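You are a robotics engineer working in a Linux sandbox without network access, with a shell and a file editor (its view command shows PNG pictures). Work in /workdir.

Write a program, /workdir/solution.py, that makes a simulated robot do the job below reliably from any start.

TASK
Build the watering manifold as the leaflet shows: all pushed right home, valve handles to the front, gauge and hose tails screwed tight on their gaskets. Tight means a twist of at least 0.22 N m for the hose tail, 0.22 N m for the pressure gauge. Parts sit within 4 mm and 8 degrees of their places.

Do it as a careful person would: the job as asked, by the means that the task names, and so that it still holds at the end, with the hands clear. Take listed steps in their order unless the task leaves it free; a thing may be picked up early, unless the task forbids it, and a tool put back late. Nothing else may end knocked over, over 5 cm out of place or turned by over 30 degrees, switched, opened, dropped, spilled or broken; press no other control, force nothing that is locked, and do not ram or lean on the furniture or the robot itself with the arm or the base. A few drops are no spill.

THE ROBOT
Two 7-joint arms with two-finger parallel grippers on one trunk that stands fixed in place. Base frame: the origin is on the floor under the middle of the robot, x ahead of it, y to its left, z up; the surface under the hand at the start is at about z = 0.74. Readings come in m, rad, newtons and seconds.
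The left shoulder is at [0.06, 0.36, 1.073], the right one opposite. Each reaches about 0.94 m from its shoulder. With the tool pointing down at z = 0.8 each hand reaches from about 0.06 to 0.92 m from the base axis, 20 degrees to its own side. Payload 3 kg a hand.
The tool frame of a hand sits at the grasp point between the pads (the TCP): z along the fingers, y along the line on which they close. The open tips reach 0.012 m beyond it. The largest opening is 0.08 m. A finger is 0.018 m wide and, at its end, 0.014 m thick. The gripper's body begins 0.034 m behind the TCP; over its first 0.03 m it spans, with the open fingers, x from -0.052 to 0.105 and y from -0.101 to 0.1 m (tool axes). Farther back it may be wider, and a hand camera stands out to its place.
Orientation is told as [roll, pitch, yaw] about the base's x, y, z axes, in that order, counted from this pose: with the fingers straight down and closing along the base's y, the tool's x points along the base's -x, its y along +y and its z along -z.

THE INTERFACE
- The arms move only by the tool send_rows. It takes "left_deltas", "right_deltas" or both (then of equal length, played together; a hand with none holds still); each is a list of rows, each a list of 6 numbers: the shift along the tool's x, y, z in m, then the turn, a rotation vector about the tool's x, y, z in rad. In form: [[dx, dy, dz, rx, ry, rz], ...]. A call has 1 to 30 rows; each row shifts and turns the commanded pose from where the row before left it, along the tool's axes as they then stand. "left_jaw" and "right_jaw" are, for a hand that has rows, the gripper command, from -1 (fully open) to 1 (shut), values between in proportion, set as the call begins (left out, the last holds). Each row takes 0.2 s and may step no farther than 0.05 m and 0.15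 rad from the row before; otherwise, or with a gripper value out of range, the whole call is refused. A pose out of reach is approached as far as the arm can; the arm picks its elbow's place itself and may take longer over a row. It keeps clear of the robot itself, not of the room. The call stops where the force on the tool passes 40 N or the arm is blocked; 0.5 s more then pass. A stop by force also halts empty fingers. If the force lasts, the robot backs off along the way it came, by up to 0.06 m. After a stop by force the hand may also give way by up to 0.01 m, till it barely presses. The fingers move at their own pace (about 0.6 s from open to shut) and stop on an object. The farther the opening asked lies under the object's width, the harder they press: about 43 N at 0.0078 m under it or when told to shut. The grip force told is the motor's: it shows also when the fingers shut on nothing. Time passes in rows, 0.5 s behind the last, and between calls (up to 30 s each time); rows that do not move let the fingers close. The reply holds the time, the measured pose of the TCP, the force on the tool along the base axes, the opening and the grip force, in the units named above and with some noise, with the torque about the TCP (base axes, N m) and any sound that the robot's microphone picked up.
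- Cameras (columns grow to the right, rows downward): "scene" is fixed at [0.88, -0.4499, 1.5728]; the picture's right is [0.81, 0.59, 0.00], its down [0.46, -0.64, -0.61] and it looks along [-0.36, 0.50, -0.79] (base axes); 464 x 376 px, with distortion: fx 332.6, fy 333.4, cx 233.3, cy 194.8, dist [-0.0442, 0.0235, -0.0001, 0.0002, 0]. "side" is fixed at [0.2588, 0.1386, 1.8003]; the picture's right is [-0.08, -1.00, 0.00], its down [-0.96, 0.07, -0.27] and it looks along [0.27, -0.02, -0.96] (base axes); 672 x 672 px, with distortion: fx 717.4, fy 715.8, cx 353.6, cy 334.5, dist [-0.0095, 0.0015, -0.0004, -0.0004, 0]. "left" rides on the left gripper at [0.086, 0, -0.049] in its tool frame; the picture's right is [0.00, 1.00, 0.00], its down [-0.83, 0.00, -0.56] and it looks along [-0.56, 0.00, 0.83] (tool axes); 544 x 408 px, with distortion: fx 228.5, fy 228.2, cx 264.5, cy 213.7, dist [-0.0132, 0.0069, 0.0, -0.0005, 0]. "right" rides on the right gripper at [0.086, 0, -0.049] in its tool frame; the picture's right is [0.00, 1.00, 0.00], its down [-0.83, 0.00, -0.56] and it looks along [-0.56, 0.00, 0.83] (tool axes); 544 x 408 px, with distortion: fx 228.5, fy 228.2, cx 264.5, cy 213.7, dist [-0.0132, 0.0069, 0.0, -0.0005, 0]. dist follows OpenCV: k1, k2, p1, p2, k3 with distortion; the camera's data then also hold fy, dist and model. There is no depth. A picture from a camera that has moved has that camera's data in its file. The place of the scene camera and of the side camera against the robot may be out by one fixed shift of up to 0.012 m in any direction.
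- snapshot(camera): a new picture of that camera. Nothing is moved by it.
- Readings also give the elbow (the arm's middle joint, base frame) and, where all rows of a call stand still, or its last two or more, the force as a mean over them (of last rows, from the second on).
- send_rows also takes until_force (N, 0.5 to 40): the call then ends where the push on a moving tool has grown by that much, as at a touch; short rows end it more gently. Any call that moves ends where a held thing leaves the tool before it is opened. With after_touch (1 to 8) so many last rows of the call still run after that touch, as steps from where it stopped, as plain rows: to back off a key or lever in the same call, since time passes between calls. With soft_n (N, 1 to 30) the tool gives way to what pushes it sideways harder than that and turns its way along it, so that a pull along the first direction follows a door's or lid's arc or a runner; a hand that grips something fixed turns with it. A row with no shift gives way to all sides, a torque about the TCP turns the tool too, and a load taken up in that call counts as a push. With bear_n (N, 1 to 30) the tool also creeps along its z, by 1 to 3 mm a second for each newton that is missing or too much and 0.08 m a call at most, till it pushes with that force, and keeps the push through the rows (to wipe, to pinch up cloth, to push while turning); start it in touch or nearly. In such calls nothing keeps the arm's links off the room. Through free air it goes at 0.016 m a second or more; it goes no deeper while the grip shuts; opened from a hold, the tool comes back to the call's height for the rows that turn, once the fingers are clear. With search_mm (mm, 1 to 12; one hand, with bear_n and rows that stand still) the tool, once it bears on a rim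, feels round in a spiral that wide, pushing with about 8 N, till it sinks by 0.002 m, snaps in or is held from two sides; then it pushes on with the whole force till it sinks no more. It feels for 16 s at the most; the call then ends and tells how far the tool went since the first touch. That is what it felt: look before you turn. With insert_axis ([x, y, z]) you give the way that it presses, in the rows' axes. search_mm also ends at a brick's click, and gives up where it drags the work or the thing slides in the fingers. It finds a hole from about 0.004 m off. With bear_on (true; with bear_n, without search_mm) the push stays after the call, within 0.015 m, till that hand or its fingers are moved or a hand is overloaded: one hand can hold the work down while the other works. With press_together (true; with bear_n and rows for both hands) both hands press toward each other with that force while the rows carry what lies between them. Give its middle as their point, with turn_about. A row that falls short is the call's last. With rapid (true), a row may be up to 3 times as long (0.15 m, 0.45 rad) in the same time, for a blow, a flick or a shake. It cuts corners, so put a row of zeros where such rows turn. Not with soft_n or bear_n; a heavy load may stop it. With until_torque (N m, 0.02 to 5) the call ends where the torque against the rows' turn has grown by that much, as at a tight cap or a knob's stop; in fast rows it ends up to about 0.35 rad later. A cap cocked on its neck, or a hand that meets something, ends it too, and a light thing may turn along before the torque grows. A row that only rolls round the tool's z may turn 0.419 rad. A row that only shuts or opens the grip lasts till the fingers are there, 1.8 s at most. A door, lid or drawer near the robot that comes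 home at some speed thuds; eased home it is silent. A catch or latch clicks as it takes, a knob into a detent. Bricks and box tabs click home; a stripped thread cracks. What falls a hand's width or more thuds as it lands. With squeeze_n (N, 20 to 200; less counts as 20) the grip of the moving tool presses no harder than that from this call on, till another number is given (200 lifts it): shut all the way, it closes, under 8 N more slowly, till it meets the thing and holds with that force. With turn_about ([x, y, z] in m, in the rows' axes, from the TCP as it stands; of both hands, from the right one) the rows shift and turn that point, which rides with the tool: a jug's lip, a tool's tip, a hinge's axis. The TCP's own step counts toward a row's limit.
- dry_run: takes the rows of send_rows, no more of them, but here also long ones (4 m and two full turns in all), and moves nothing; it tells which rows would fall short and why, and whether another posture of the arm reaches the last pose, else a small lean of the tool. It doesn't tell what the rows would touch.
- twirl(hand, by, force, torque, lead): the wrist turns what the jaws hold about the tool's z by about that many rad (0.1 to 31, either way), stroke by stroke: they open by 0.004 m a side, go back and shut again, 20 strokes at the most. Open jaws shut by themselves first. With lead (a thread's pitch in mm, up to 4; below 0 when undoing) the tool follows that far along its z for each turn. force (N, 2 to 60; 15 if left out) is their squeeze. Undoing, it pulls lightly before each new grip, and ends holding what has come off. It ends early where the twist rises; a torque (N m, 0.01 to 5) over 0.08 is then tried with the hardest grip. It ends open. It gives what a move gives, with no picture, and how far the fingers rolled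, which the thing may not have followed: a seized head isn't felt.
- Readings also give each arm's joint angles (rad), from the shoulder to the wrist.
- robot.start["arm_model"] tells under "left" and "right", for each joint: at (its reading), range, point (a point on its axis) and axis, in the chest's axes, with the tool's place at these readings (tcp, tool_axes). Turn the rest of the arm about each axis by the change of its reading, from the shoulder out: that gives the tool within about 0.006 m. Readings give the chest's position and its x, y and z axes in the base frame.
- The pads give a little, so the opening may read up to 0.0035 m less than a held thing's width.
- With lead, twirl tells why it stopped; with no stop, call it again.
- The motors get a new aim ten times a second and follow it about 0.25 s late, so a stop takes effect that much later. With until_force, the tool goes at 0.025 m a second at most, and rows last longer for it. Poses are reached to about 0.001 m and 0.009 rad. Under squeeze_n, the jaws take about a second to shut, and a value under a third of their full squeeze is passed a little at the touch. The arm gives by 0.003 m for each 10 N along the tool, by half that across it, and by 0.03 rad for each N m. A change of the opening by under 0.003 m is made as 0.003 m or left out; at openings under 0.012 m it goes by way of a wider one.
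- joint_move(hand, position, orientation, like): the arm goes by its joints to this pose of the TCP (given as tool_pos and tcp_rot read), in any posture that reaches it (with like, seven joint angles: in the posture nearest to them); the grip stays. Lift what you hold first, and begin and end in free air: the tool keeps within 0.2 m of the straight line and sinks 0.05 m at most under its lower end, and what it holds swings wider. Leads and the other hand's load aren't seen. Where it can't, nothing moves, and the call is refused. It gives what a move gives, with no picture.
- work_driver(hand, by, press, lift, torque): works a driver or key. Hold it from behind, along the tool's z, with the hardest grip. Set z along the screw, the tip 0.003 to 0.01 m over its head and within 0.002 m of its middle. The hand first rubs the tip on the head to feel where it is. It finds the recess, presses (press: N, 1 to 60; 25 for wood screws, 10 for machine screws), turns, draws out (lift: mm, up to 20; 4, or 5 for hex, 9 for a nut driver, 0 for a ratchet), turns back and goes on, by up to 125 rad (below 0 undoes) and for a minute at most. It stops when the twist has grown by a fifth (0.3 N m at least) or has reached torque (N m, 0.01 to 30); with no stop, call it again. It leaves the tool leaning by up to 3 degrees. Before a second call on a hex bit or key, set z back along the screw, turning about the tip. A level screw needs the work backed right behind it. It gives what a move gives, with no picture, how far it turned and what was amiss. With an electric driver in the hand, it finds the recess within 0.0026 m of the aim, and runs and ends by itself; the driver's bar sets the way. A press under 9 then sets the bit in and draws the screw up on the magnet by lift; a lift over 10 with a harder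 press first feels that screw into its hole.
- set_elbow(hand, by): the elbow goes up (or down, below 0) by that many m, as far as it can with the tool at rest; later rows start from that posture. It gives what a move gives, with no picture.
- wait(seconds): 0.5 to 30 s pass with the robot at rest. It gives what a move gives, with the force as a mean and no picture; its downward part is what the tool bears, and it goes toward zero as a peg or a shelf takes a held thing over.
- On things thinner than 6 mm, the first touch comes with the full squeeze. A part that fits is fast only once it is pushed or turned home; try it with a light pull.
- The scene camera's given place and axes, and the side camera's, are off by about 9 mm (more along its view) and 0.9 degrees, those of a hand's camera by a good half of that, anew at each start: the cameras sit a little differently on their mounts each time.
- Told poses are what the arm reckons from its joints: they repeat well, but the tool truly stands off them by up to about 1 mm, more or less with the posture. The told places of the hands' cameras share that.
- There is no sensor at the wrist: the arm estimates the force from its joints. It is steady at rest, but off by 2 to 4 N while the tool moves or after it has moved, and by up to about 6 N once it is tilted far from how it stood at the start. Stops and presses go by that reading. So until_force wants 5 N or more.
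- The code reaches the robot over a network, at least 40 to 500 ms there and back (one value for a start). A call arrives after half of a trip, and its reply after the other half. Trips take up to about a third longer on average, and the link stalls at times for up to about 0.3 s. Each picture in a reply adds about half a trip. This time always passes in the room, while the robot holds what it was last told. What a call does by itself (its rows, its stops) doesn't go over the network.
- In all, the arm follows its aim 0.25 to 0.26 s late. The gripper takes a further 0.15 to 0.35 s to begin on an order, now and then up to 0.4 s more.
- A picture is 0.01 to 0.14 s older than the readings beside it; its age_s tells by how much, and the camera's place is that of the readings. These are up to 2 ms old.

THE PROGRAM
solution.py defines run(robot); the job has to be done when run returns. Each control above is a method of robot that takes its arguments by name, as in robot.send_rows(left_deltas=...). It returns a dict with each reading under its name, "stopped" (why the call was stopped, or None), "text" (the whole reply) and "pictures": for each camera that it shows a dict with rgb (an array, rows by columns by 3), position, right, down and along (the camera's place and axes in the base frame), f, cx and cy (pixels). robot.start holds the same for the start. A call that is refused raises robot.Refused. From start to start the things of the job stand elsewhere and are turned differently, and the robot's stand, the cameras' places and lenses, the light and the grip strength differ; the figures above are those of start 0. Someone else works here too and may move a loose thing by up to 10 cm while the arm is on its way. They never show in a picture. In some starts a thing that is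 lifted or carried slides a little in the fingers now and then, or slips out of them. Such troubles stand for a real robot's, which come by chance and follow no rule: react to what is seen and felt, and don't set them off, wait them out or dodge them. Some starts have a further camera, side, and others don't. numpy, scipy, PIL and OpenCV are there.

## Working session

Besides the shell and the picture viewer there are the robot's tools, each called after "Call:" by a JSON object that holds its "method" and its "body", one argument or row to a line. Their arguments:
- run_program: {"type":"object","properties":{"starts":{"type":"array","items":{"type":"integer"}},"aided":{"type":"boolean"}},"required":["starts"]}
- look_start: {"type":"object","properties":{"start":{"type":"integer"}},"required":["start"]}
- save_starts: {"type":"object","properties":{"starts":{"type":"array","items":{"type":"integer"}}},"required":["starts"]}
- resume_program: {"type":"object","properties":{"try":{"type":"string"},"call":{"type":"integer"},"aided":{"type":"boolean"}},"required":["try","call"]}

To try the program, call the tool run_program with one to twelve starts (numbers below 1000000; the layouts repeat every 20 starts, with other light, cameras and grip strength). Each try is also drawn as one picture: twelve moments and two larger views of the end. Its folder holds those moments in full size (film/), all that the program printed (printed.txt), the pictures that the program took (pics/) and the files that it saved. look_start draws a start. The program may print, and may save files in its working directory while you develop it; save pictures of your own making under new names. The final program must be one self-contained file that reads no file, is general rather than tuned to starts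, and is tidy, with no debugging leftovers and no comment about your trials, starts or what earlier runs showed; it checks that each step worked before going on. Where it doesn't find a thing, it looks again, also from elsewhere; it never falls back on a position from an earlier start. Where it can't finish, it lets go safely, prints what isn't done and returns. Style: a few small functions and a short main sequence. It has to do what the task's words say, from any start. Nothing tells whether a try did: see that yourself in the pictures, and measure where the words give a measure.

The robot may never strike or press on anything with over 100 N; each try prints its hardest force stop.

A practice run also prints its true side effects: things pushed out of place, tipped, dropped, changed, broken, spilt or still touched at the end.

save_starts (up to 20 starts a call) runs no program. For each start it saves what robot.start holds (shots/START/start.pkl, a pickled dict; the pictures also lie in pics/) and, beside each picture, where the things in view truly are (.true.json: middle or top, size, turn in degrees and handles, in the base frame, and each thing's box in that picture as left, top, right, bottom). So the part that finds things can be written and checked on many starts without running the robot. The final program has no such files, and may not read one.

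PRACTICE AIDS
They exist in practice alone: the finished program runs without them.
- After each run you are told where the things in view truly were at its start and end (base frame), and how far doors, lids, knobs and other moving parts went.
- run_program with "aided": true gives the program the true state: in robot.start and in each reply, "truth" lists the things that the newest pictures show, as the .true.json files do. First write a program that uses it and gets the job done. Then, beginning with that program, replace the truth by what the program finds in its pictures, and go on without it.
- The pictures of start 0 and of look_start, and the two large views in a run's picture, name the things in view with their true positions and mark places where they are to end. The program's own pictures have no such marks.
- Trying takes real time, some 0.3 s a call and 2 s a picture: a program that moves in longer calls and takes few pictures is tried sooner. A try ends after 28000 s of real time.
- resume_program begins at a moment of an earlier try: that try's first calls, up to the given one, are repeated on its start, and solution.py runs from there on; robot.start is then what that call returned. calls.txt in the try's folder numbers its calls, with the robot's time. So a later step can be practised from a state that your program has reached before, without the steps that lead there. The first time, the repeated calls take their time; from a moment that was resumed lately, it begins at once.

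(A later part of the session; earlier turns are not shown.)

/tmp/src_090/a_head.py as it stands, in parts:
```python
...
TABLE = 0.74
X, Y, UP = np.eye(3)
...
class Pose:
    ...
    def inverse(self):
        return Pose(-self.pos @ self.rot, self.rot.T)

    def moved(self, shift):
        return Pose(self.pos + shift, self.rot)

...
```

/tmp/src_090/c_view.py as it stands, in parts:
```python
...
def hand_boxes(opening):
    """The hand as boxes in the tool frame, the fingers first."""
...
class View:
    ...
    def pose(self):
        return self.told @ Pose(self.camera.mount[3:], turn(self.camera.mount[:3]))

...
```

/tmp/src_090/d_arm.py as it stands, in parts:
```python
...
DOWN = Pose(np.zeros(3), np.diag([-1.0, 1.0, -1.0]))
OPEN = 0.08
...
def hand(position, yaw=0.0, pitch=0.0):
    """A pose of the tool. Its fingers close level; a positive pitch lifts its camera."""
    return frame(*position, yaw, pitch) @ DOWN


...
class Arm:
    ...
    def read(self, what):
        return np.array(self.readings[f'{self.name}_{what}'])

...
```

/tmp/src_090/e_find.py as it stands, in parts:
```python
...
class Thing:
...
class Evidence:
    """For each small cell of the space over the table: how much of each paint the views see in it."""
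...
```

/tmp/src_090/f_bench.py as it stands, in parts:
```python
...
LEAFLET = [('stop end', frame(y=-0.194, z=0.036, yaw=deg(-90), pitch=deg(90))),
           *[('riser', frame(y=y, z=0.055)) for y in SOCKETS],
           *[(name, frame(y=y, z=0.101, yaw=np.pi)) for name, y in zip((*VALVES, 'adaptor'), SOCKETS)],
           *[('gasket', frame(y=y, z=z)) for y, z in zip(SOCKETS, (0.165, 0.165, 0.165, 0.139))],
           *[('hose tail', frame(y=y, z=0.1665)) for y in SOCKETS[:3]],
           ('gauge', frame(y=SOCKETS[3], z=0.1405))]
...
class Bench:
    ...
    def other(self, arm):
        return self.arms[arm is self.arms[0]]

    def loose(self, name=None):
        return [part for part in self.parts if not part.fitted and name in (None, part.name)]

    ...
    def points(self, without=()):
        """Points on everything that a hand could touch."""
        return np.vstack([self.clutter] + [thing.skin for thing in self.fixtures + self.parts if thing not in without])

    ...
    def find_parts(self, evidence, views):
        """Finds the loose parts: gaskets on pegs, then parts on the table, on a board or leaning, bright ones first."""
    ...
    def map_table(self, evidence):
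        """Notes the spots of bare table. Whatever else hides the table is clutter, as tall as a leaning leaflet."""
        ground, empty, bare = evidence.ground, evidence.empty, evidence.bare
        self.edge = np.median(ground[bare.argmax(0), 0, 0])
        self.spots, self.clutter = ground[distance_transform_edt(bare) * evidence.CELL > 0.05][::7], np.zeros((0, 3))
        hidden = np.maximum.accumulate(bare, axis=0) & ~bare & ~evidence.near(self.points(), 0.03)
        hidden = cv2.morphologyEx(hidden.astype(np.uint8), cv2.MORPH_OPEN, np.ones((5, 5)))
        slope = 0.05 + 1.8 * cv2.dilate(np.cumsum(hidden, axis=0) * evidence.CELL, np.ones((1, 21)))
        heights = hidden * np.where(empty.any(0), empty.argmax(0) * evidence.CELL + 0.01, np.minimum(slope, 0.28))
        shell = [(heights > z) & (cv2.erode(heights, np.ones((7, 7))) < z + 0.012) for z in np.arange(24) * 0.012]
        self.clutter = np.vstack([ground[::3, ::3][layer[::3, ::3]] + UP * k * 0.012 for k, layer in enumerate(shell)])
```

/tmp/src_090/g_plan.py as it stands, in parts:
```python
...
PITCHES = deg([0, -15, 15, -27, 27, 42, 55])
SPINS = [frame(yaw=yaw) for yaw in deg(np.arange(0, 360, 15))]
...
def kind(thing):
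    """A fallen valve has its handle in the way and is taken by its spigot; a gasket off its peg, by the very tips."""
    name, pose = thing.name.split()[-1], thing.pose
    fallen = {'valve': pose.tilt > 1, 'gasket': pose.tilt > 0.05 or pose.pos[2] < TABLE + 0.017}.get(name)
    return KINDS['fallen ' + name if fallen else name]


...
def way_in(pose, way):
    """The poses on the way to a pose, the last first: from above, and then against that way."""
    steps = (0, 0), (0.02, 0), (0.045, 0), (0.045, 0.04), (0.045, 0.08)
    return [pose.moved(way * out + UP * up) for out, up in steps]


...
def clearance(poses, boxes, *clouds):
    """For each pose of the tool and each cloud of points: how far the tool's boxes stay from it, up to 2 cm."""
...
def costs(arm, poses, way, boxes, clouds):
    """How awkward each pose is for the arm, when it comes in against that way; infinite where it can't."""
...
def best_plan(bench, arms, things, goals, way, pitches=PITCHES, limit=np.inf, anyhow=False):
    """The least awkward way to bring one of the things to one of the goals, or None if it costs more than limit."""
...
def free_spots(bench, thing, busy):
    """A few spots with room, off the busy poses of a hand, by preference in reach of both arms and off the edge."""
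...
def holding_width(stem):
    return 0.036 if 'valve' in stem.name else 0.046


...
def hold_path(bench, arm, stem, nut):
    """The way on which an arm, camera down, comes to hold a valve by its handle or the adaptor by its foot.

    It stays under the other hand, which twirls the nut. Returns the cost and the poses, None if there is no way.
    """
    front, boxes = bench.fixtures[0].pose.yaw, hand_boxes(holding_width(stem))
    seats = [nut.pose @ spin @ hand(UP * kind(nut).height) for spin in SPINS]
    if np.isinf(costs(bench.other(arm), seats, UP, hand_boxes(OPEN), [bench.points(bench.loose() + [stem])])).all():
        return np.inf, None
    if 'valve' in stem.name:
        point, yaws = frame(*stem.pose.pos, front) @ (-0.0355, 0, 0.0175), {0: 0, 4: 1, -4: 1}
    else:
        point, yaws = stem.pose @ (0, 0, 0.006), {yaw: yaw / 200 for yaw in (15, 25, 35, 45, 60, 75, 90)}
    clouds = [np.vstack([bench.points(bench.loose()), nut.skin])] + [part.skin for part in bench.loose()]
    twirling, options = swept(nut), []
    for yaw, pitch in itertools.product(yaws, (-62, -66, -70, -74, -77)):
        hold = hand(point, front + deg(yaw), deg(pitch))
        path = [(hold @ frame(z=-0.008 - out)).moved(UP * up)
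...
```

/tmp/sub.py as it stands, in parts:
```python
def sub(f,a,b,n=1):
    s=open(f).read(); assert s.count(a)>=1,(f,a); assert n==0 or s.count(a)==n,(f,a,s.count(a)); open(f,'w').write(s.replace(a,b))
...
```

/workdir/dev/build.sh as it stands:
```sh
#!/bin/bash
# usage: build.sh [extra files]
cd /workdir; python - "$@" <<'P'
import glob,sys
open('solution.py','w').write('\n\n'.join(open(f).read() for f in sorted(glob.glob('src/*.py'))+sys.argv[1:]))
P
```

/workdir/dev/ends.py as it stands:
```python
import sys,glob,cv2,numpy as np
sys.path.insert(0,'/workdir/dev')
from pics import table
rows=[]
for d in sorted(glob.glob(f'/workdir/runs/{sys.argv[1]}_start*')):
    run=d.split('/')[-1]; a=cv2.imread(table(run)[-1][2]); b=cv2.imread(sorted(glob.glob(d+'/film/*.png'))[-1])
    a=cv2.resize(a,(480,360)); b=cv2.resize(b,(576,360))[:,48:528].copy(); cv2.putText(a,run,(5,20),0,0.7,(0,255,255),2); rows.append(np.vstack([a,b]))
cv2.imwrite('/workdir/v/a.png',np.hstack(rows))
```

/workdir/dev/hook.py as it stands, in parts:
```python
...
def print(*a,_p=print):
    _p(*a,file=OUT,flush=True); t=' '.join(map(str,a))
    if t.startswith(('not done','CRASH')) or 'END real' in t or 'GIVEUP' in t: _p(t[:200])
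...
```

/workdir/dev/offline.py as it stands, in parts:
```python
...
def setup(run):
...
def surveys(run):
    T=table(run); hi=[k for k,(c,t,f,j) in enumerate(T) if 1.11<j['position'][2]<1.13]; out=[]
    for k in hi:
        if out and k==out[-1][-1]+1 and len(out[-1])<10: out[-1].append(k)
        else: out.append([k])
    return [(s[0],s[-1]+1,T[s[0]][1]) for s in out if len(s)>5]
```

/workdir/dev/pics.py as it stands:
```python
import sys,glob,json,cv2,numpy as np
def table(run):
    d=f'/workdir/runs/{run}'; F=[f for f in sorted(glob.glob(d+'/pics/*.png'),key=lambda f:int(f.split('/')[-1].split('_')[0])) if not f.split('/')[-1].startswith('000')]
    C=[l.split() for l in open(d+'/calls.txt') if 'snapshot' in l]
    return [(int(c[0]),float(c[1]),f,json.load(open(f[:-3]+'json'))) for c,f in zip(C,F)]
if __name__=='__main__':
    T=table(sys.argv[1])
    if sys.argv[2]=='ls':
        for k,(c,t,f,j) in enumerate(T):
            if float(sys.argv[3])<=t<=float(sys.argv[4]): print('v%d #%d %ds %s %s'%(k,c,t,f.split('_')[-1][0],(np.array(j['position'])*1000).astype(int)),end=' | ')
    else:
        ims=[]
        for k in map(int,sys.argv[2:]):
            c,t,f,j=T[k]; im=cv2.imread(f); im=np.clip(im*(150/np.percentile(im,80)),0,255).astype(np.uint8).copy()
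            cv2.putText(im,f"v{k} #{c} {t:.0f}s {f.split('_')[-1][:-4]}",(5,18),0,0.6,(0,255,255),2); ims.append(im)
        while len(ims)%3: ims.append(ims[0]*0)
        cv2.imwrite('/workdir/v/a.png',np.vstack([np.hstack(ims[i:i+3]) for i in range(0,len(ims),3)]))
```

View /workdir/v/a.png

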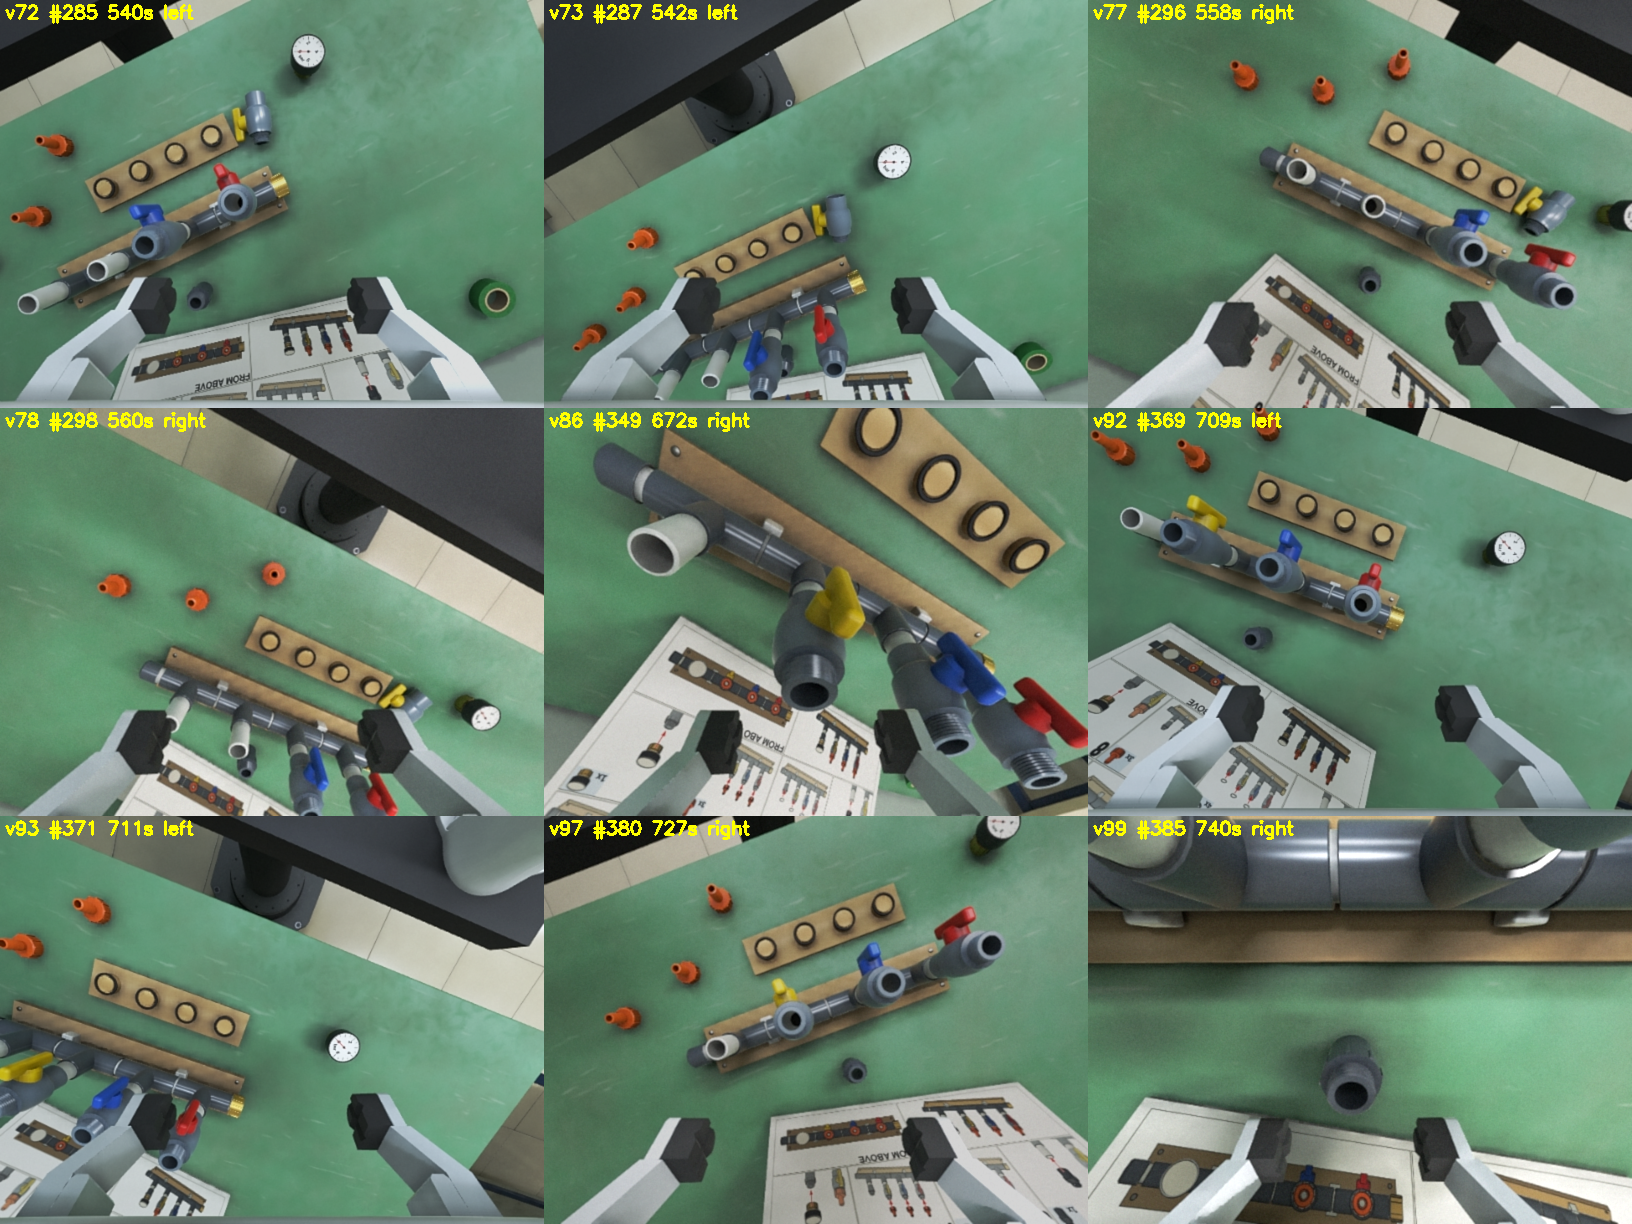

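```bash
cd /workdir; cat > /tmp/t1.py <<'EOF'
exec(open('/workdir/dev/offline.py').read())
run='090_start50'
b,V=setup(run)
M=b.fixtures[0].pose
print('M',M.pos,np.degrees(M.yaw))
def state(n0,n,span):
    b.parts=[Thing(name,M@place,mounted=True,fitted=True) for name,place in LEAFLET[:n0]]
    S=[v() for v in V[span[0]:span[1]]]
    ev=Evidence(S); b.find_parts(ev,S); b.map_table(ev)
    for name,place in LEAFLET[n0:n]:
        c=b.loose(name)
        if c: b.parts.remove(c[0])
        b.parts.append(Thing(name,M@place,mounted=True,fitted=True))
    name,place=LEAFLET[n]; home=M@place
    print(span,[(p.name,p.pose.pos.round(3),round(p.pose.tilt,2),p.vague) for p in b.loose(name)])
    th=b.loose(name)[0]
    near=b.clutter[np.abs(b.clutter[:,1]-th.pose.pos[1])<0.1]
    print('  clutter',[(round(z,2),round(near[np.abs(near[:,2]-TABLE-z)<0.007][:,0].min(),3)) for z in np.arange(0,0.2,0.024) if (np.abs(near[:,2]-TABLE-z)<0.007).any()])
    for arm in b.arms:
        plan=best_plan(b,[arm],[th],[home@s for s in SPINS],home.axis)
        print('  ',arm.name,plan and (round(plan.cost,2),np.degrees((th.pose@plan.grip@DOWN).yaw).round(),np.degrees(np.pi-(th.pose@plan.grip).tilt).round(), clearance(way_in(th.pose@plan.grip,UP),hand_boxes(plan.opening),b.clutter,b.points(b.loose())).min(0)))
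state(0,8,(0,20))
state(3,8,(27,37))
state(7,8,(69,79))
state(8,8,(89,99))
EOF
PYTHONPATH=$PYTHONPATH:dev timeout 560 python /tmp/t1.py 2>&1 | sed 's/np.float64//g' | tail -60
```

```text
cal 0.7584813
cal 0.7674579
M [ 0.568  -0.0493  0.74  ] 0.17571656220544443
(0, 20) [('adaptor', array([ 0.531, -0.324,  0.74 ]), (0.0), np.False_)]
  clutter [((0.0), (0.808)), ((0.02), (0.808)), ((0.05), (0.808)), ((0.07), (0.808)), ((0.1), (0.808)), ((0.12), (0.808)), ((0.14), (0.808)), ((0.17), (0.808)), ((0.19), (0.808))]
   left ((0.89), (-75.0), (15.0), array([0.02  , 0.0125]))
   right ((0.4), (45.0), (0.0), array([0.02, 0.02]))
(27, 37) [('adaptor', array([ 0.675, -0.044,  0.74 ]), (0.0), np.False_)]
  clutter [((0.0), (0.316)), ((0.02), (0.316)), ((0.05), (0.316)), ((0.07), (0.316)), ((0.1), (0.748)), ((0.12), (0.76)), ((0.14), (0.772)), ((0.17), (0.784)), ((0.19), (0.796))]
   left ((1.97), (0.0), (15.0), array([0.0036, 0.0036]))
   right ((1.93), (0.0), (15.0), array([0.0036, 0.0036]))
(69, 79) [('adaptor', array([ 0.675, -0.044,  0.74 ]), (0.0), np.False_)]
  clutter [((0.0), (0.724)), ((0.02), (0.724)), ((0.05), (0.724)), ((0.07), (0.724)), ((0.1), (0.748)), ((0.12), (0.76)), ((0.14), (0.772)), ((0.17), (0.784)), ((0.19), (0.796))]
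   left None
   right None
(89, 99) [('adaptor', array([ 0.675, -0.044,  0.74 ]), (0.0), np.False_)]
  clutter [((0.0), (0.724)), ((0.02), (0.724)), ((0.05), (0.724)), ((0.07), (0.736)), ((0.1), (0.748)), ((0.12), (0.76)), ((0.14), (0.772)), ((0.17), (0.784)), ((0.19), (0.796))]
   left ((1.92), (0.0), (15.0), array([0.0038, 0.0038]))
   right ((1.87), (0.0), (15.0), array([0.0038, 0.0038]))
```

```bash
cd /workdir; cat runs/090_start51/printed.txt; cat > /tmp/t2.py <<'EOF'
exec(open('/workdir/dev/offline.py').read())
run='090_start51'
S=surveys(run); print(S)
T=table(run)
for a,b_,t in S[1:]:
    print('--',t)
    for k in list(range(a-5,a))+[b_,b_+1]: print(k,T[k][0],T[k][1],T[k][2].split('/')[-1],np.round(T[k][3]['position'],3))
EOF
PYTHONPATH=$PYTHONPATH:dev timeout 560 python /tmp/t2.py 2>&1 | tail -70
```

```text
fitting the stop end: the stop end is not seen in its place
fitting the yellow valve: the part has slipped out of the right hand
fitting the adaptor: the adaptor is not where it was
fitting the hose tail: the hose tail is not where it was
fitting the hose tail: the hose tail is not seen where it should be
fitting the hose tail: the hose tail is not seen where it should be
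[(0, 10, 6.7), (26, 36, 189.7), (67, 77, 543.8), (86, 96, 702.5), (123, 133, 1481.9), (148, 158, 1943.2), (163, 173, 2050.8)]
-- 189.7
21 51 130.1 065_right.png [ 0.656 -0.233  0.86 ]
22 56 142.0 072_right.png [ 0.618 -0.261  0.767]
23 65 161.2 083_right.png [ 0.618 -0.214  0.818]
24 74 178.1 094_right.png [ 0.552 -0.039  0.977]
25 76 182.1 096_right.png [ 0.552 -0.149  0.977]
36 102 250.6 126_left.png [ 0.617 -0.05   0.903]
37 106 256.8 131_left.png [ 0.618 -0.05   0.844]
-- 543.8
62 231 488.3 267_left.png [0.542 0.189 0.988]
63 236 503.1 272_right.png [0.347 0.236 0.898]
64 240 509.6 277_right.png [0.347 0.237 0.838]
65 252 535.1 290_left.png [0.551 0.108 1.042]
66 254 539.1 292_left.png [ 0.551 -0.003  1.042]
77 278 599.8 318_right.png [0.434 0.322 0.919]
78 282 605.9 322_right.png [0.435 0.322 0.859]
-- 702.5
81 301 650.0 342_left.png [0.541 0.01  0.989]
82 308 664.1 349_left.png [0.542 0.01  0.991]
83 313 676.1 355_right.png [ 0.38  -0.22   0.877]
84 322 690.9 364_right.png [0.553 0.012 1.042]
85 324 694.8 366_right.png [ 0.552 -0.098  1.041]
96 349 751.6 393_right.png [ 0.448 -0.188  0.876]
97 353 758.0 397_right.png [ 0.447 -0.189  0.817]
-- 1481.9
118 658 1427.2 713_right.png [0.512 0.122 0.841]
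119 662 1433.9 717_right.png [0.516 0.123 0.781]
120 673 1455.9 729_right.png [ 0.358 -0.209  0.867]
121 682 1473.8 738_left.png [0.551 0.202 1.107]
122 684 1477.8 740_left.png [0.551 0.092 1.106]
133 708 1538.8 765_right.png [ 0.591 -0.087  0.899]
134 712 1545.7 769_right.png [ 0.59  -0.088  0.84 ]
-- 1943.2
143 809 1880.9 869_left.png [ 0.397 -0.137  0.864]
144 813 1887.0 873_left.png [ 0.394 -0.137  0.804]
145 825 1915.7 885_right.png [ 0.437 -0.298  0.917]
146 834 1934.7 895_left.png [0.549 0.107 1.108]
147 836 1938.7 897_left.png [ 0.55  -0.003  1.109]
158 860 1992.6 921_right.png [ 0.449 -0.3    0.917]
159 864 1998.9 925_right.png [ 0.451 -0.302  0.858]
-- 2050.8
158 860 1992.6 921_right.png [ 0.449 -0.3    0.917]
159 864 1998.9 925_right.png [ 0.451 -0.302  0.858]
160 876 2023.8 937_right.png [ 0.382 -0.146  0.866]
161 885 2042.2 947_left.png [0.551 0.107 1.108]
162 887 2046.2 949_left.png [ 0.551 -0.004  1.108]
173 911 2095.2 973_right.png [ 0.39  -0.161  0.867]
174 915 2101.7 977_right.png [ 0.389 -0.161  0.807]
```

```bash
cd /workdir; python dev/pics.py 090_start51 23 25 36 37 143 144 145 151 156 158 159 160 166 173 174 >/dev/null
```

```text
(no output)
```

View /workdir/v/a.png

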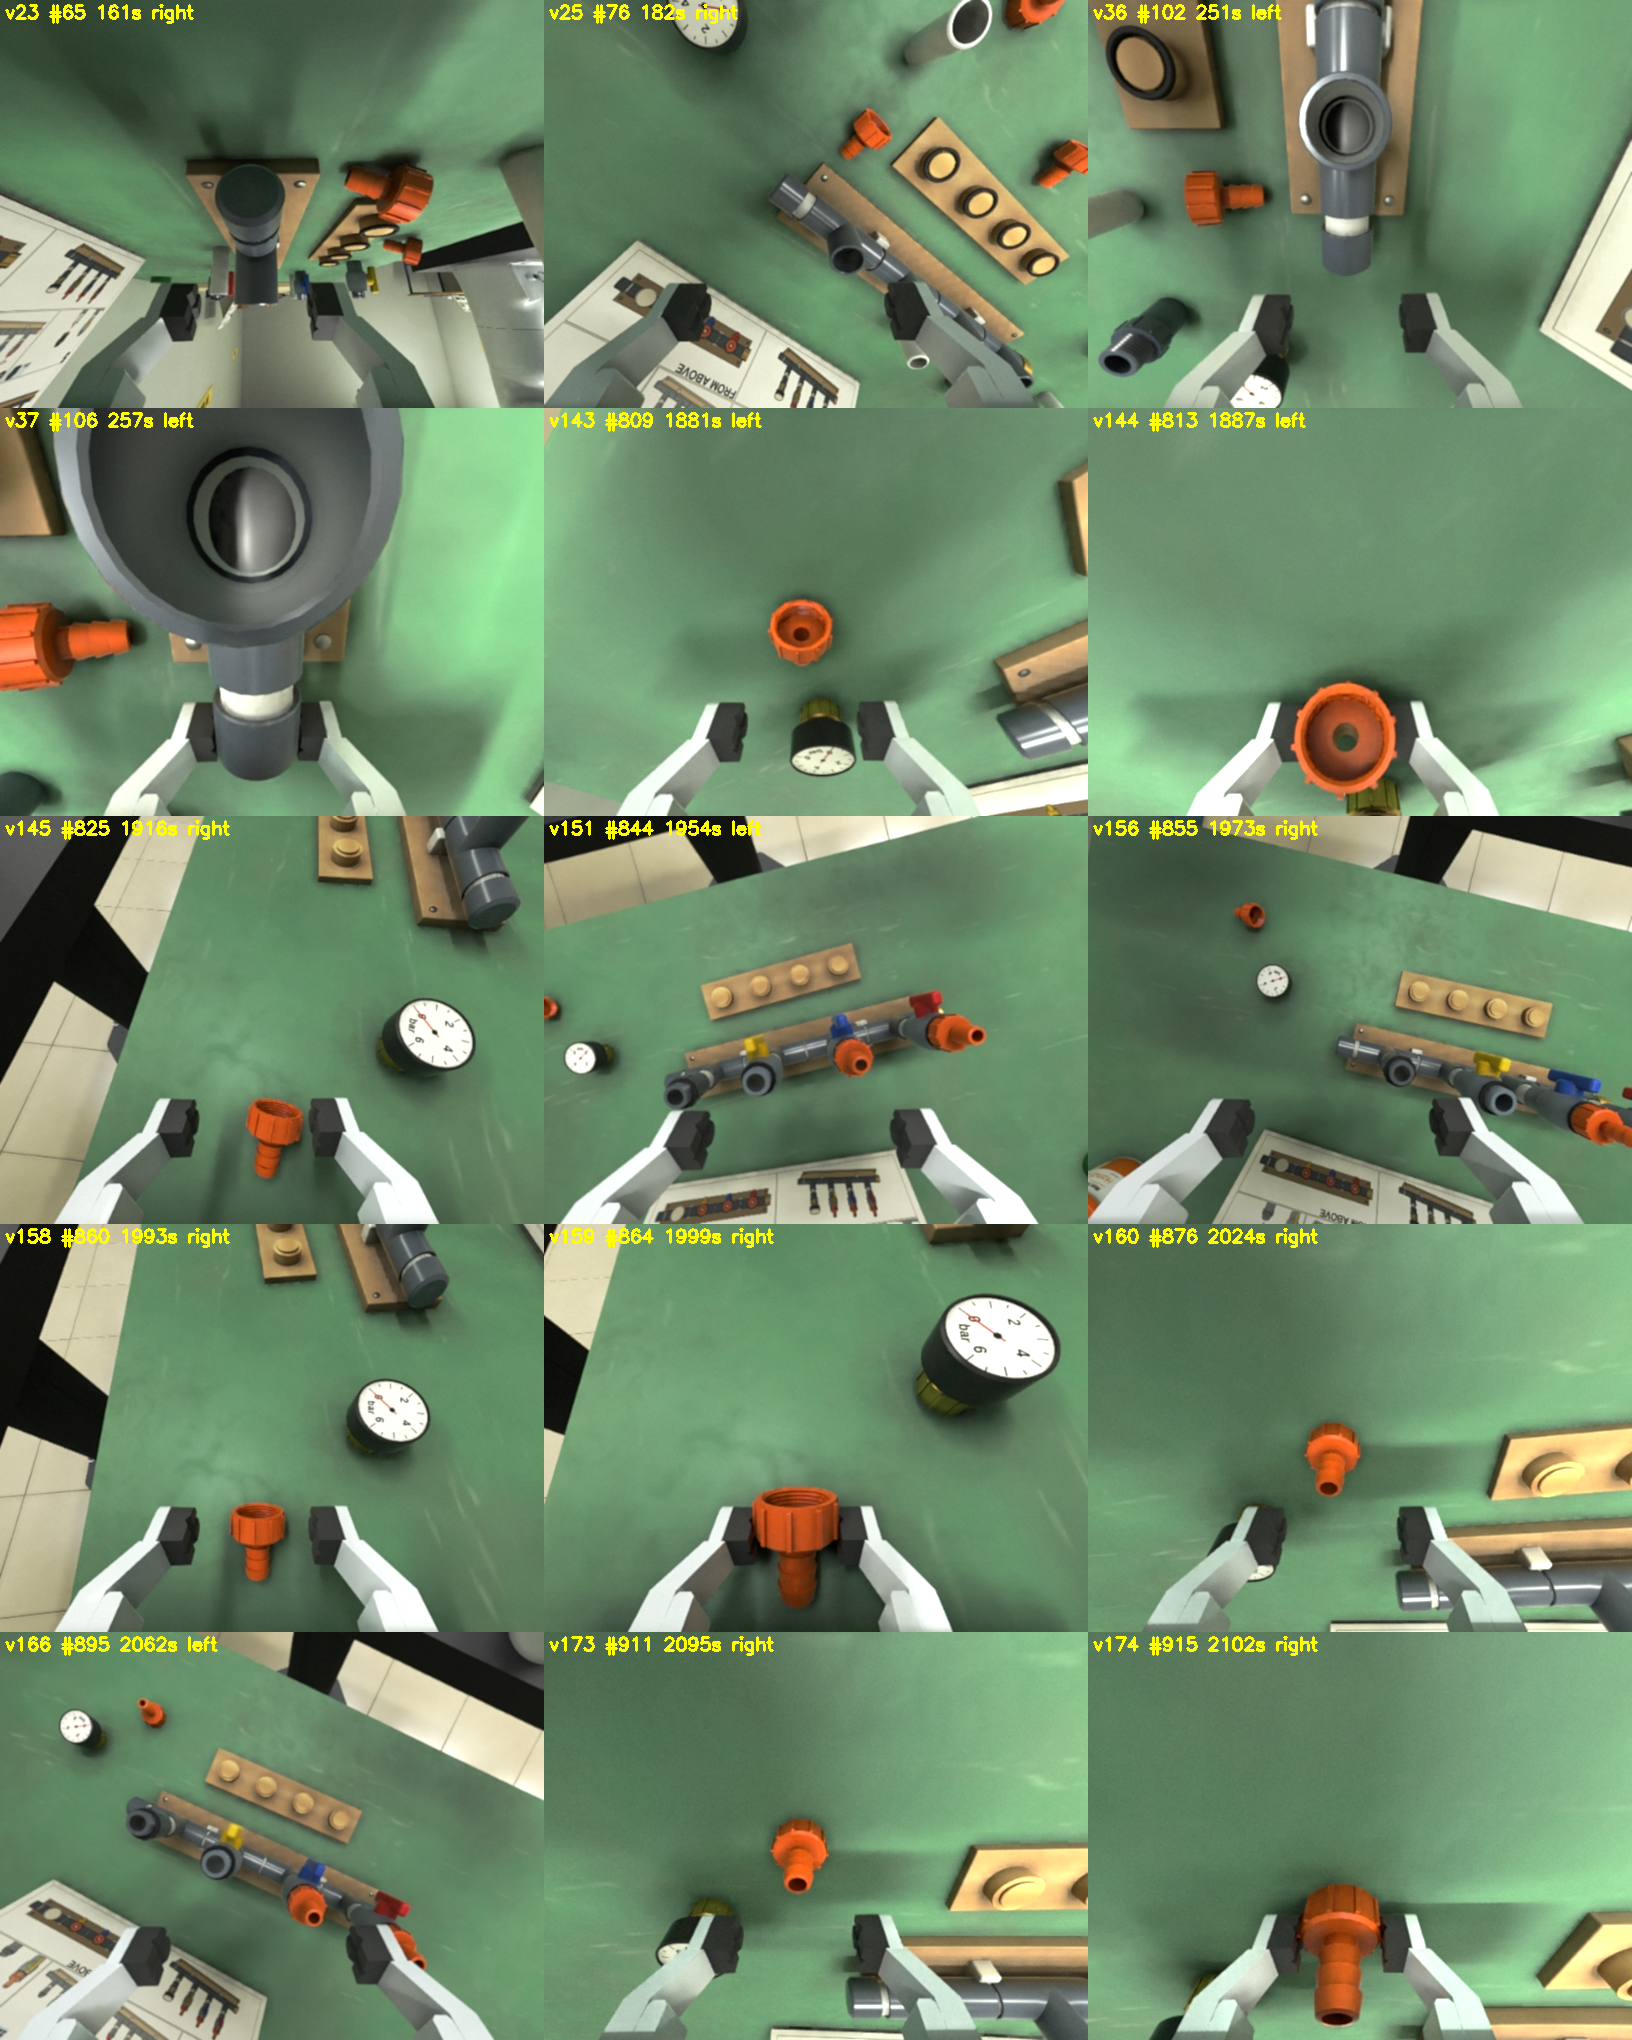

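```bash
cd /workdir/src; cat /tmp/sub.py; python - <<'EOF'
exec(open('/tmp/sub.py').read())
sub('g_plan.py','''    front, boxes = bench.fixtures[0].pose.yaw, hand_boxes(holding_width(stem))
    seats = [nut.pose @ spin @ hand(UP * kind(nut).height) for spin in SPINS]
    if np.isinf(costs(bench.other(arm), seats, UP, hand_boxes(OPEN), [bench.points(bench.loose() + [stem])])).all():
        return np.inf, None
''','''    front, boxes = bench.fixtures[0].pose.yaw, hand_boxes(holding_width(stem))
    mounted = [part for part in bench.loose(nut.name) if part.mounted]
    if not best_plan(bench, [bench.other(arm)], mounted, [nut.pose], UP, PITCHES[:1]):
        return np.inf, None
''')
sub('f_bench.py','''        """Notes the spots of bare table. Whatever else hides the table is clutter, as tall as a leaning leaflet."""
        ground, empty, bare = evidence.ground, evidence.empty, evidence.bare
        self.edge = np.median(ground[bare.argmax(0), 0, 0])
        self.spots, self.clutter = ground[distance_transform_edt(bare) * evidence.CELL > 0.05][::7], np.zeros((0, 3))
''','''        """Notes the spots of bare table, but none behind the manifold, where the valves will bar the way.

        Whatever else hides the table is clutter, as tall as a leaning leaflet.
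        """
        ground, empty, bare = evidence.ground, evidence.empty, evidence.bare
        self.edge = np.median(ground[bare.argmax(0), 0, 0])
        spots = ground[distance_transform_edt(bare) * evidence.CELL > 0.05][::7]
        behind, beside, _ = (self.fixtures[0].pose.inverse() @ spots).T
        self.spots, self.clutter = spots[(behind < 0) | (abs(beside) > 0.26)], np.zeros((0, 3))
''')
EOF
cd ..; cat > /tmp/t1.py <<'EOF'
exec(open('/workdir/dev/offline.py').read())
def state(b,V,n,span,out):
    M=b.fixtures[0].pose
    b.parts=[Thing(name,M@place,mounted=True,fitted=True) for name,place in LEAFLET[:n]]
    name,place=LEAFLET[n]
    b.parts.append(Thing(name,(M@place).moved(UP*out),mounted=True))
    S=[v() for v in V[span[0]:span[1]]]
    ev=Evidence(S); b.find_parts(ev,S); b.map_table(ev)
    home=M@place
    stems = [part for part in b.parts if part.fitted and part.name != 'gasket' and np.linalg.norm((part.pose.pos - home.pos)[:2]) < 0.02]
    stem = max(stems, key=lambda part: part.pose.pos[2])
    nut=Thing(name,home)
    for arm in b.arms:
        arm.reaches=lambda path: True
        t=time.time(); c,p=hold_path(b,arm,stem,nut); print(n,arm.name,'hold',round(c,2),None if p is None else len(p),round(time.time()-t,2))
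b,V=setup('090_start52')
state(b,V,13,(75,85),0.006); state(b,V,14,(75,85),0.006); state(b,V,15,(75,85),0.009)
state(b,V,16,(119,129),0.006)
for run in ('090_start50','090_start51','090_start52','090_start53'):
    b,V=setup(run); b.parts=[]; S=[v() for v in V[:20]]; ev=Evidence(S); b.find_parts(ev,S); b.map_table(ev)
    print(run,b.fixtures[0].pose.pos,len(b.spots),len(b.parts))
    for th in b.loose():
        if th.name in('adaptor','gauge'): print('  ',th.name,th.pose.pos,[s[:2].round(2) for s in free_spots(b,th,[])])
EOF
PYTHONPATH=$PYTHONPATH:dev timeout 560 python /tmp/t1.py 2>&1 | sed 's/np.float64//g; s/array//g' | tail -60
```

```text
def sub(f,a,b,n=1):
    s=open(f).read(); assert s.count(a)>=1,(f,a); assert n==0 or s.count(a)==n,(f,a,s.count(a)); open(f,'w').write(s.replace(a,b))
def between(f,a,b,new):
    s=open(f).read(); i=s.index(a); j=s.index(b,i) if b else len(s); open(f,'w').write(s[:i]+new+s[j:])
13 left hold inf None 0.02
13 right hold 2.29 6 0.34
14 left hold 0.93 5 0.31
14 right hold 2.29 6 0.32
15 left hold 2.29 6 0.3
15 right hold 1.56 5 0.31
16 left hold 3.53 6 0.64
16 right hold inf None 0.02
090_start50 [ 0.568  -0.0493  0.74  ] 3300 17
   gauge [ 0.5399 -0.3951  0.74  ] [([0.41, 0.28]), ([0.35, 0.19]), ([ 0.36, -0.33]), ([0.39, 0.38])]
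   adaptor [ 0.5311 -0.3237  0.74  ] [([0.41, 0.28]), ([0.35, 0.19]), ([ 0.36, -0.33]), ([0.39, 0.38])]
cal 0.7292806
cal 0.7319848
090_start51 [0.6169 0.0994 0.74  ] 3123 17
   gauge [ 0.5454 -0.2384  0.74  ] [([ 0.45, -0.31]), ([ 0.56, -0.16]), ([ 0.54, -0.37]), ([0.38, 0.18])]
   adaptor [ 0.4623 -0.198   0.74  ] [([ 0.42, -0.31]), ([ 0.56, -0.16]), ([ 0.51, -0.36]), ([0.38, 0.18])]
090_start52 [ 0.6682 -0.0009  0.74  ] 3415 17
   adaptor [ 0.575  -0.2415  0.74  ] [([ 0.51, -0.34]), ([0.42, 0.3 ]), ([0.54, 0.34]), ([ 0.42, -0.29])]
   gauge [ 0.7019 -0.2665  0.74  ] [([ 0.51, -0.34]), ([0.42, 0.3 ]), ([0.54, 0.34]), ([ 0.42, -0.29])]
cal 0.6954582
cal 0.7607778
090_start53 [0.5675 0.0496 0.74  ] 3147 17
   gauge [ 0.57   -0.2473  0.74  ] [([ 0.42, -0.29]), ([ 0.44, -0.14]), ([ 0.42, -0.4 ]), ([ 0.67, -0.22])]
   adaptor [ 0.7567 -0.1624  0.74  ] [([ 0.42, -0.29]), ([ 0.44, -0.14]), ([ 0.42, -0.4 ]), ([ 0.67, -0.22])]
```

```bash
cd /workdir; dev/build.sh; wc -l solution.py; awk 'length>120' solution.py | wc -l; python -m pyflakes solution.py 2>&1 | head; cp solution.py /tmp/solution_091.py; rm -rf /tmp/src_091; cp -r src /tmp/src_091
```

```text
1634 solution.py
0
python3.13: No module named pyflakes
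```

Call:
{"method": "run_program", "body": {
  "starts": [54,55,56,57]
}}

```text
start 54: the program ran to its end; ended at 2128 s after 908 calls; force stops 0; side effects: none; picture: runs/091_start54/film.png
truly, at the start (base frame, m): white riser middle [0.587, 0.389, 0.775], turned -121.0 degrees; red outlet valve middle [0.675, 0.304, 0.778], turned -74.0 degrees; black gasket middle [0.457, 0.026, 0.761], turned -90.0 degrees; white riser middle [0.514, 0.199, 0.775], turned -157.0 degrees; blue outlet valve middle [0.525, 0.268, 0.778], turned 4.0 degrees; black gasket middle [0.457, -0.039, 0.761], turned -90.0 degrees; white riser middle [0.352, 0.078, 0.775], turned -127.0 degrees; yellow outlet valve middle [0.451, 0.129, 0.778], turned -76.0 degrees; black gasket middle [0.458, -0.104, 0.761], turned -90.0 degrees; white riser middle [0.305, -0.215, 0.775], turned -74.0 degrees; threaded adaptor middle [0.377, -0.256, 0.765], turned 79.0 degrees; black gasket middle [0.458, -0.169, 0.761], turned -90.0 degrees; grey stop end middle [0.598, -0.255, 0.754], turned 22.0 degrees; hose tail middle [0.357, -0.011, 0.761], turned -93.0 degrees; hose tail middle [0.351, -0.131, 0.761], turned -56.0 degrees; hose tail middle [0.378, -0.194, 0.761], turned -83.0 degrees
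truly, at the end (base frame, m): white riser middle [0.568, 0.047, 0.83], turned -166.0 degrees; red outlet valve middle [0.557, 0.142, 0.879], turned -91.0 degrees; black gasket middle [0.567, 0.047, 0.905], turned -104.0 degrees; white riser middle [0.568, -0.143, 0.83], turned -179.0 degrees; blue outlet valve middle [0.557, 0.047, 0.879], turned -91.0 degrees; black gasket middle [0.567, -0.047, 0.905], turned -106.0 degrees; white riser middle [0.568, 0.142, 0.83], turned -135.0 degrees; yellow outlet valve middle [0.557, -0.047, 0.879], turned -91.0 degrees; black gasket middle [0.568, -0.142, 0.879], turned -110.0 degrees; white riser middle [0.568, -0.047, 0.83], turned -60.0 degrees; threaded adaptor middle [0.568, -0.143, 0.866], turned 104.0 degrees; black gasket middle [0.568, 0.142, 0.905], turned -76.0 degrees; grey stop end middle [0.568, -0.209, 0.776], turned 180.0 degrees; hose tail middle [0.568, 0.142, 0.928], turned -121.0 degrees; hose tail middle [0.568, 0.047, 0.928], turned -55.0 degrees; hose tail middle [0.568, -0.047, 0.928], turned -81.0 degrees
fitting the blue valve: the blue valve is not where it was
fitting the hose tail: the hose tail did not get tight
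fitting the hose tail: the hose tail did not get tight

start 55: the program ran to its end; ended at 2128 s after 865 calls; force stops 0; side effects: none; picture: runs/091_start55/film.png
truly, at the start (base frame, m): white riser middle [0.281, 0.304, 0.775], turned -49.0 degrees; red outlet valve middle [0.676, 0.326, 0.778], turned 159.0 degrees; black gasket middle [0.413, 0.181, 0.761], turned -89.0 degrees; white riser middle [0.624, 0.011, 0.775], turned -169.0 degrees; blue outlet valve middle [0.472, 0.398, 0.778], turned -116.0 degrees; black gasket middle [0.414, 0.116, 0.761], turned -89.0 degrees; white riser middle [0.312, 0.15, 0.775], turned -146.0 degrees; yellow outlet valve middle [0.43, 0.313, 0.778], turned -58.0 degrees; black gasket middle [0.415, 0.051, 0.761], turned -89.0 degrees; white riser middle [0.648, 0.11, 0.775], turned -87.0 degrees; threaded adaptor middle [0.495, -0.25, 0.765], turned -123.0 degrees; black gasket middle [0.415, -0.014, 0.761], turned -89.0 degrees; grey stop end middle [0.646, -0.125, 0.754], turned -33.0 degrees; hose tail middle [0.278, 0.014, 0.754], turned -159.0 degrees; hose tail middle [0.301, -0.078, 0.761], turned -76.0 degrees; hose tail middle [0.343, -0.153, 0.761], turned -89.0 degrees
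truly, at the end (base frame, m): white riser middle [0.518, -0.093, 0.83], turned -75.0 degrees; red outlet valve middle [0.507, 0.192, 0.879], turned -90.0 degrees; black gasket middle [0.518, -0.093, 0.879], turned -69.0 degrees; white riser middle [0.518, 0.192, 0.83], turned -150.0 degrees; blue outlet valve middle [0.507, 0.097, 0.879], turned -91.0 degrees; black gasket middle [0.518, 0.192, 0.905], turned -134.0 degrees; white riser middle [0.518, 0.003, 0.83], turned -165.0 degrees; yellow outlet valve middle [0.507, 0.003, 0.879], turned -90.0 degrees; black gasket middle [0.518, 0.097, 0.905], turned -135.0 degrees; white riser middle [0.518, 0.097, 0.83], turned -75.0 degrees; threaded adaptor middle [0.518, -0.093, 0.866], turned -115.0 degrees; black gasket middle [0.517, 0.002, 0.905], turned -134.0 degrees; grey stop end middle [0.518, -0.158, 0.776], turned 180.0 degrees; hose tail middle [0.518, 0.003, 0.928], turned -136.0 degrees; hose tail middle [0.518, 0.097, 0.928], turned -77.0 degrees; hose tail middle [0.518, 0.192, 0.928], turned -88.0 degrees
fitting the red valve: the part has slipped out of the left hand
fitting the gauge: the part has slipped out of the right hand

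start 56: the program ran to its end; ended at 1746 s after 713 calls; force stops 0; side effects: none; picture: runs/091_start56/film.png
truly, at the start (base frame, m): white riser middle [0.599, 0.39, 0.775], turned -166.0 degrees; red outlet valve middle [0.702, 0.411, 0.778], turned -114.0 degrees; black gasket middle [0.527, 0.248, 0.761], turned -92.0 degrees; white riser middle [0.365, 0.028, 0.775], turned -16.0 degrees; blue outlet valve middle [0.609, 0.458, 0.778], turned 61.0 degrees; black gasket middle [0.524, 0.183, 0.761], turned -92.0 degrees; white riser middle [0.708, 0.154, 0.775], turned -165.0 degrees; yellow outlet valve middle [0.507, 0.426, 0.778], turned -121.0 degrees; black gasket middle [0.521, 0.118, 0.761], turned -92.0 degrees; white riser middle [0.414, 0.221, 0.775], turned 108.0 degrees; threaded adaptor middle [0.635, -0.117, 0.765], turned 27.0 degrees; black gasket middle [0.519, 0.053, 0.761], turned -92.0 degrees; grey stop end middle [0.55, -0.142, 0.754], turned -3.0 degrees; hose tail middle [0.444, 0.123, 0.761], turned -95.0 degrees; hose tail middle [0.415, 0.046, 0.761], turned -82.0 degrees; hose tail middle [0.471, -0.156, 0.754], turned -140.0 degrees
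truly, at the end (base frame, m): white riser middle [0.618, 0.007, 0.83], turned -165.0 degrees; red outlet valve middle [0.607, 0.292, 0.879], turned -90.0 degrees; black gasket middle [0.618, 0.102, 0.905], turned -136.0 degrees; white riser middle [0.618, 0.197, 0.83], turned 15.0 degrees; blue outlet valve middle [0.607, 0.198, 0.879], turned -90.0 degrees; black gasket middle [0.619, 0.008, 0.879], turned -61.0 degrees; white riser middle [0.618, 0.292, 0.83], turned -135.0 degrees; yellow outlet valve middle [0.607, 0.102, 0.879], turned -90.0 degrees; black gasket middle [0.618, 0.197, 0.905], turned -134.0 degrees; white riser middle [0.618, 0.102, 0.83], turned 90.0 degrees; threaded adaptor middle [0.618, 0.007, 0.866], turned 45.0 degrees; black gasket middle [0.617, 0.293, 0.905], turned -76.0 degrees; grey stop end middle [0.618, -0.059, 0.776], turned -180.0 degrees; hose tail middle [0.618, 0.197, 0.928], turned -109.0 degrees; hose tail middle [0.618, 0.292, 0.928], turned 6.0 degrees; hose tail middle [0.618, 0.102, 0.928], turned 147.0 degrees

start 57: the program ran to its end; ended at 1729 s after 761 calls; force stops 0; side effects: none; picture: runs/091_start57/film.png
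truly, at the start (base frame, m): white riser middle [0.494, 0.445, 0.775], turned 91.0 degrees; red outlet valve middle [0.668, 0.258, 0.778], turned -65.0 degrees; black gasket middle [0.467, 0.146, 0.761], turned -98.0 degrees; white riser middle [0.375, 0.341, 0.775], turned -74.0 degrees; blue outlet valve middle [0.647, 0.398, 0.778], turned -63.0 degrees; black gasket middle [0.458, 0.081, 0.761], turned -98.0 degrees; white riser middle [0.629, -0.041, 0.775], turned 46.0 degrees; yellow outlet valve middle [0.51, 0.335, 0.778], turned -105.0 degrees; black gasket middle [0.449, 0.017, 0.761], turned -98.0 degrees; white riser middle [0.588, 0.284, 0.775], turned 45.0 degrees; threaded adaptor middle [0.682, 0.048, 0.765], turned -154.0 degrees; black gasket middle [0.44, -0.047, 0.761], turned -98.0 degrees; grey stop end middle [0.441, -0.143, 0.754], turned -39.0 degrees; hose tail middle [0.358, 0.023, 0.754], turned -126.0 degrees; hose tail middle [0.325, -0.053, 0.761], turned -112.0 degrees; hose tail middle [0.331, -0.147, 0.761], turned -76.0 degrees
truly, at the end (base frame, m): white riser middle [0.568, 0.097, 0.83], turned 44.0 degrees; red outlet valve middle [0.557, 0.193, 0.879], turned -91.0 degrees; black gasket middle [0.567, 0.002, 0.905], turned -135.0 degrees; white riser middle [0.568, 0.002, 0.83], turned -105.0 degrees; blue outlet valve middle [0.557, 0.098, 0.879], turned -91.0 degrees; black gasket middle [0.568, 0.098, 0.905], turned -103.0 degrees; white riser middle [0.568, 0.192, 0.83], turned 60.0 degrees; yellow outlet valve middle [0.557, 0.003, 0.879], turned -90.0 degrees; black gasket middle [0.567, 0.192, 0.905], turned -107.0 degrees; white riser middle [0.568, -0.093, 0.83], turned -32.0 degrees; threaded adaptor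 middle [0.568, -0.092, 0.866], turned 149.0 degrees; black gasket middle [0.568, -0.092, 0.879], turned -143.0 degrees; grey stop end middle [0.568, -0.159, 0.776], turned 180.0 degrees; hose tail middle [0.568, 0.002, 0.928], turned 127.0 degrees; hose tail middle [0.568, 0.193, 0.928], turned -143.0 degrees; hose tail middle [0.568, 0.097, 0.928], turned -74.0 degrees
fitting the hose tail: the hose tail is not seen where it should be
```

```bash
cd /workdir; python dev/ends.py 091
```

```text
(no output)
```

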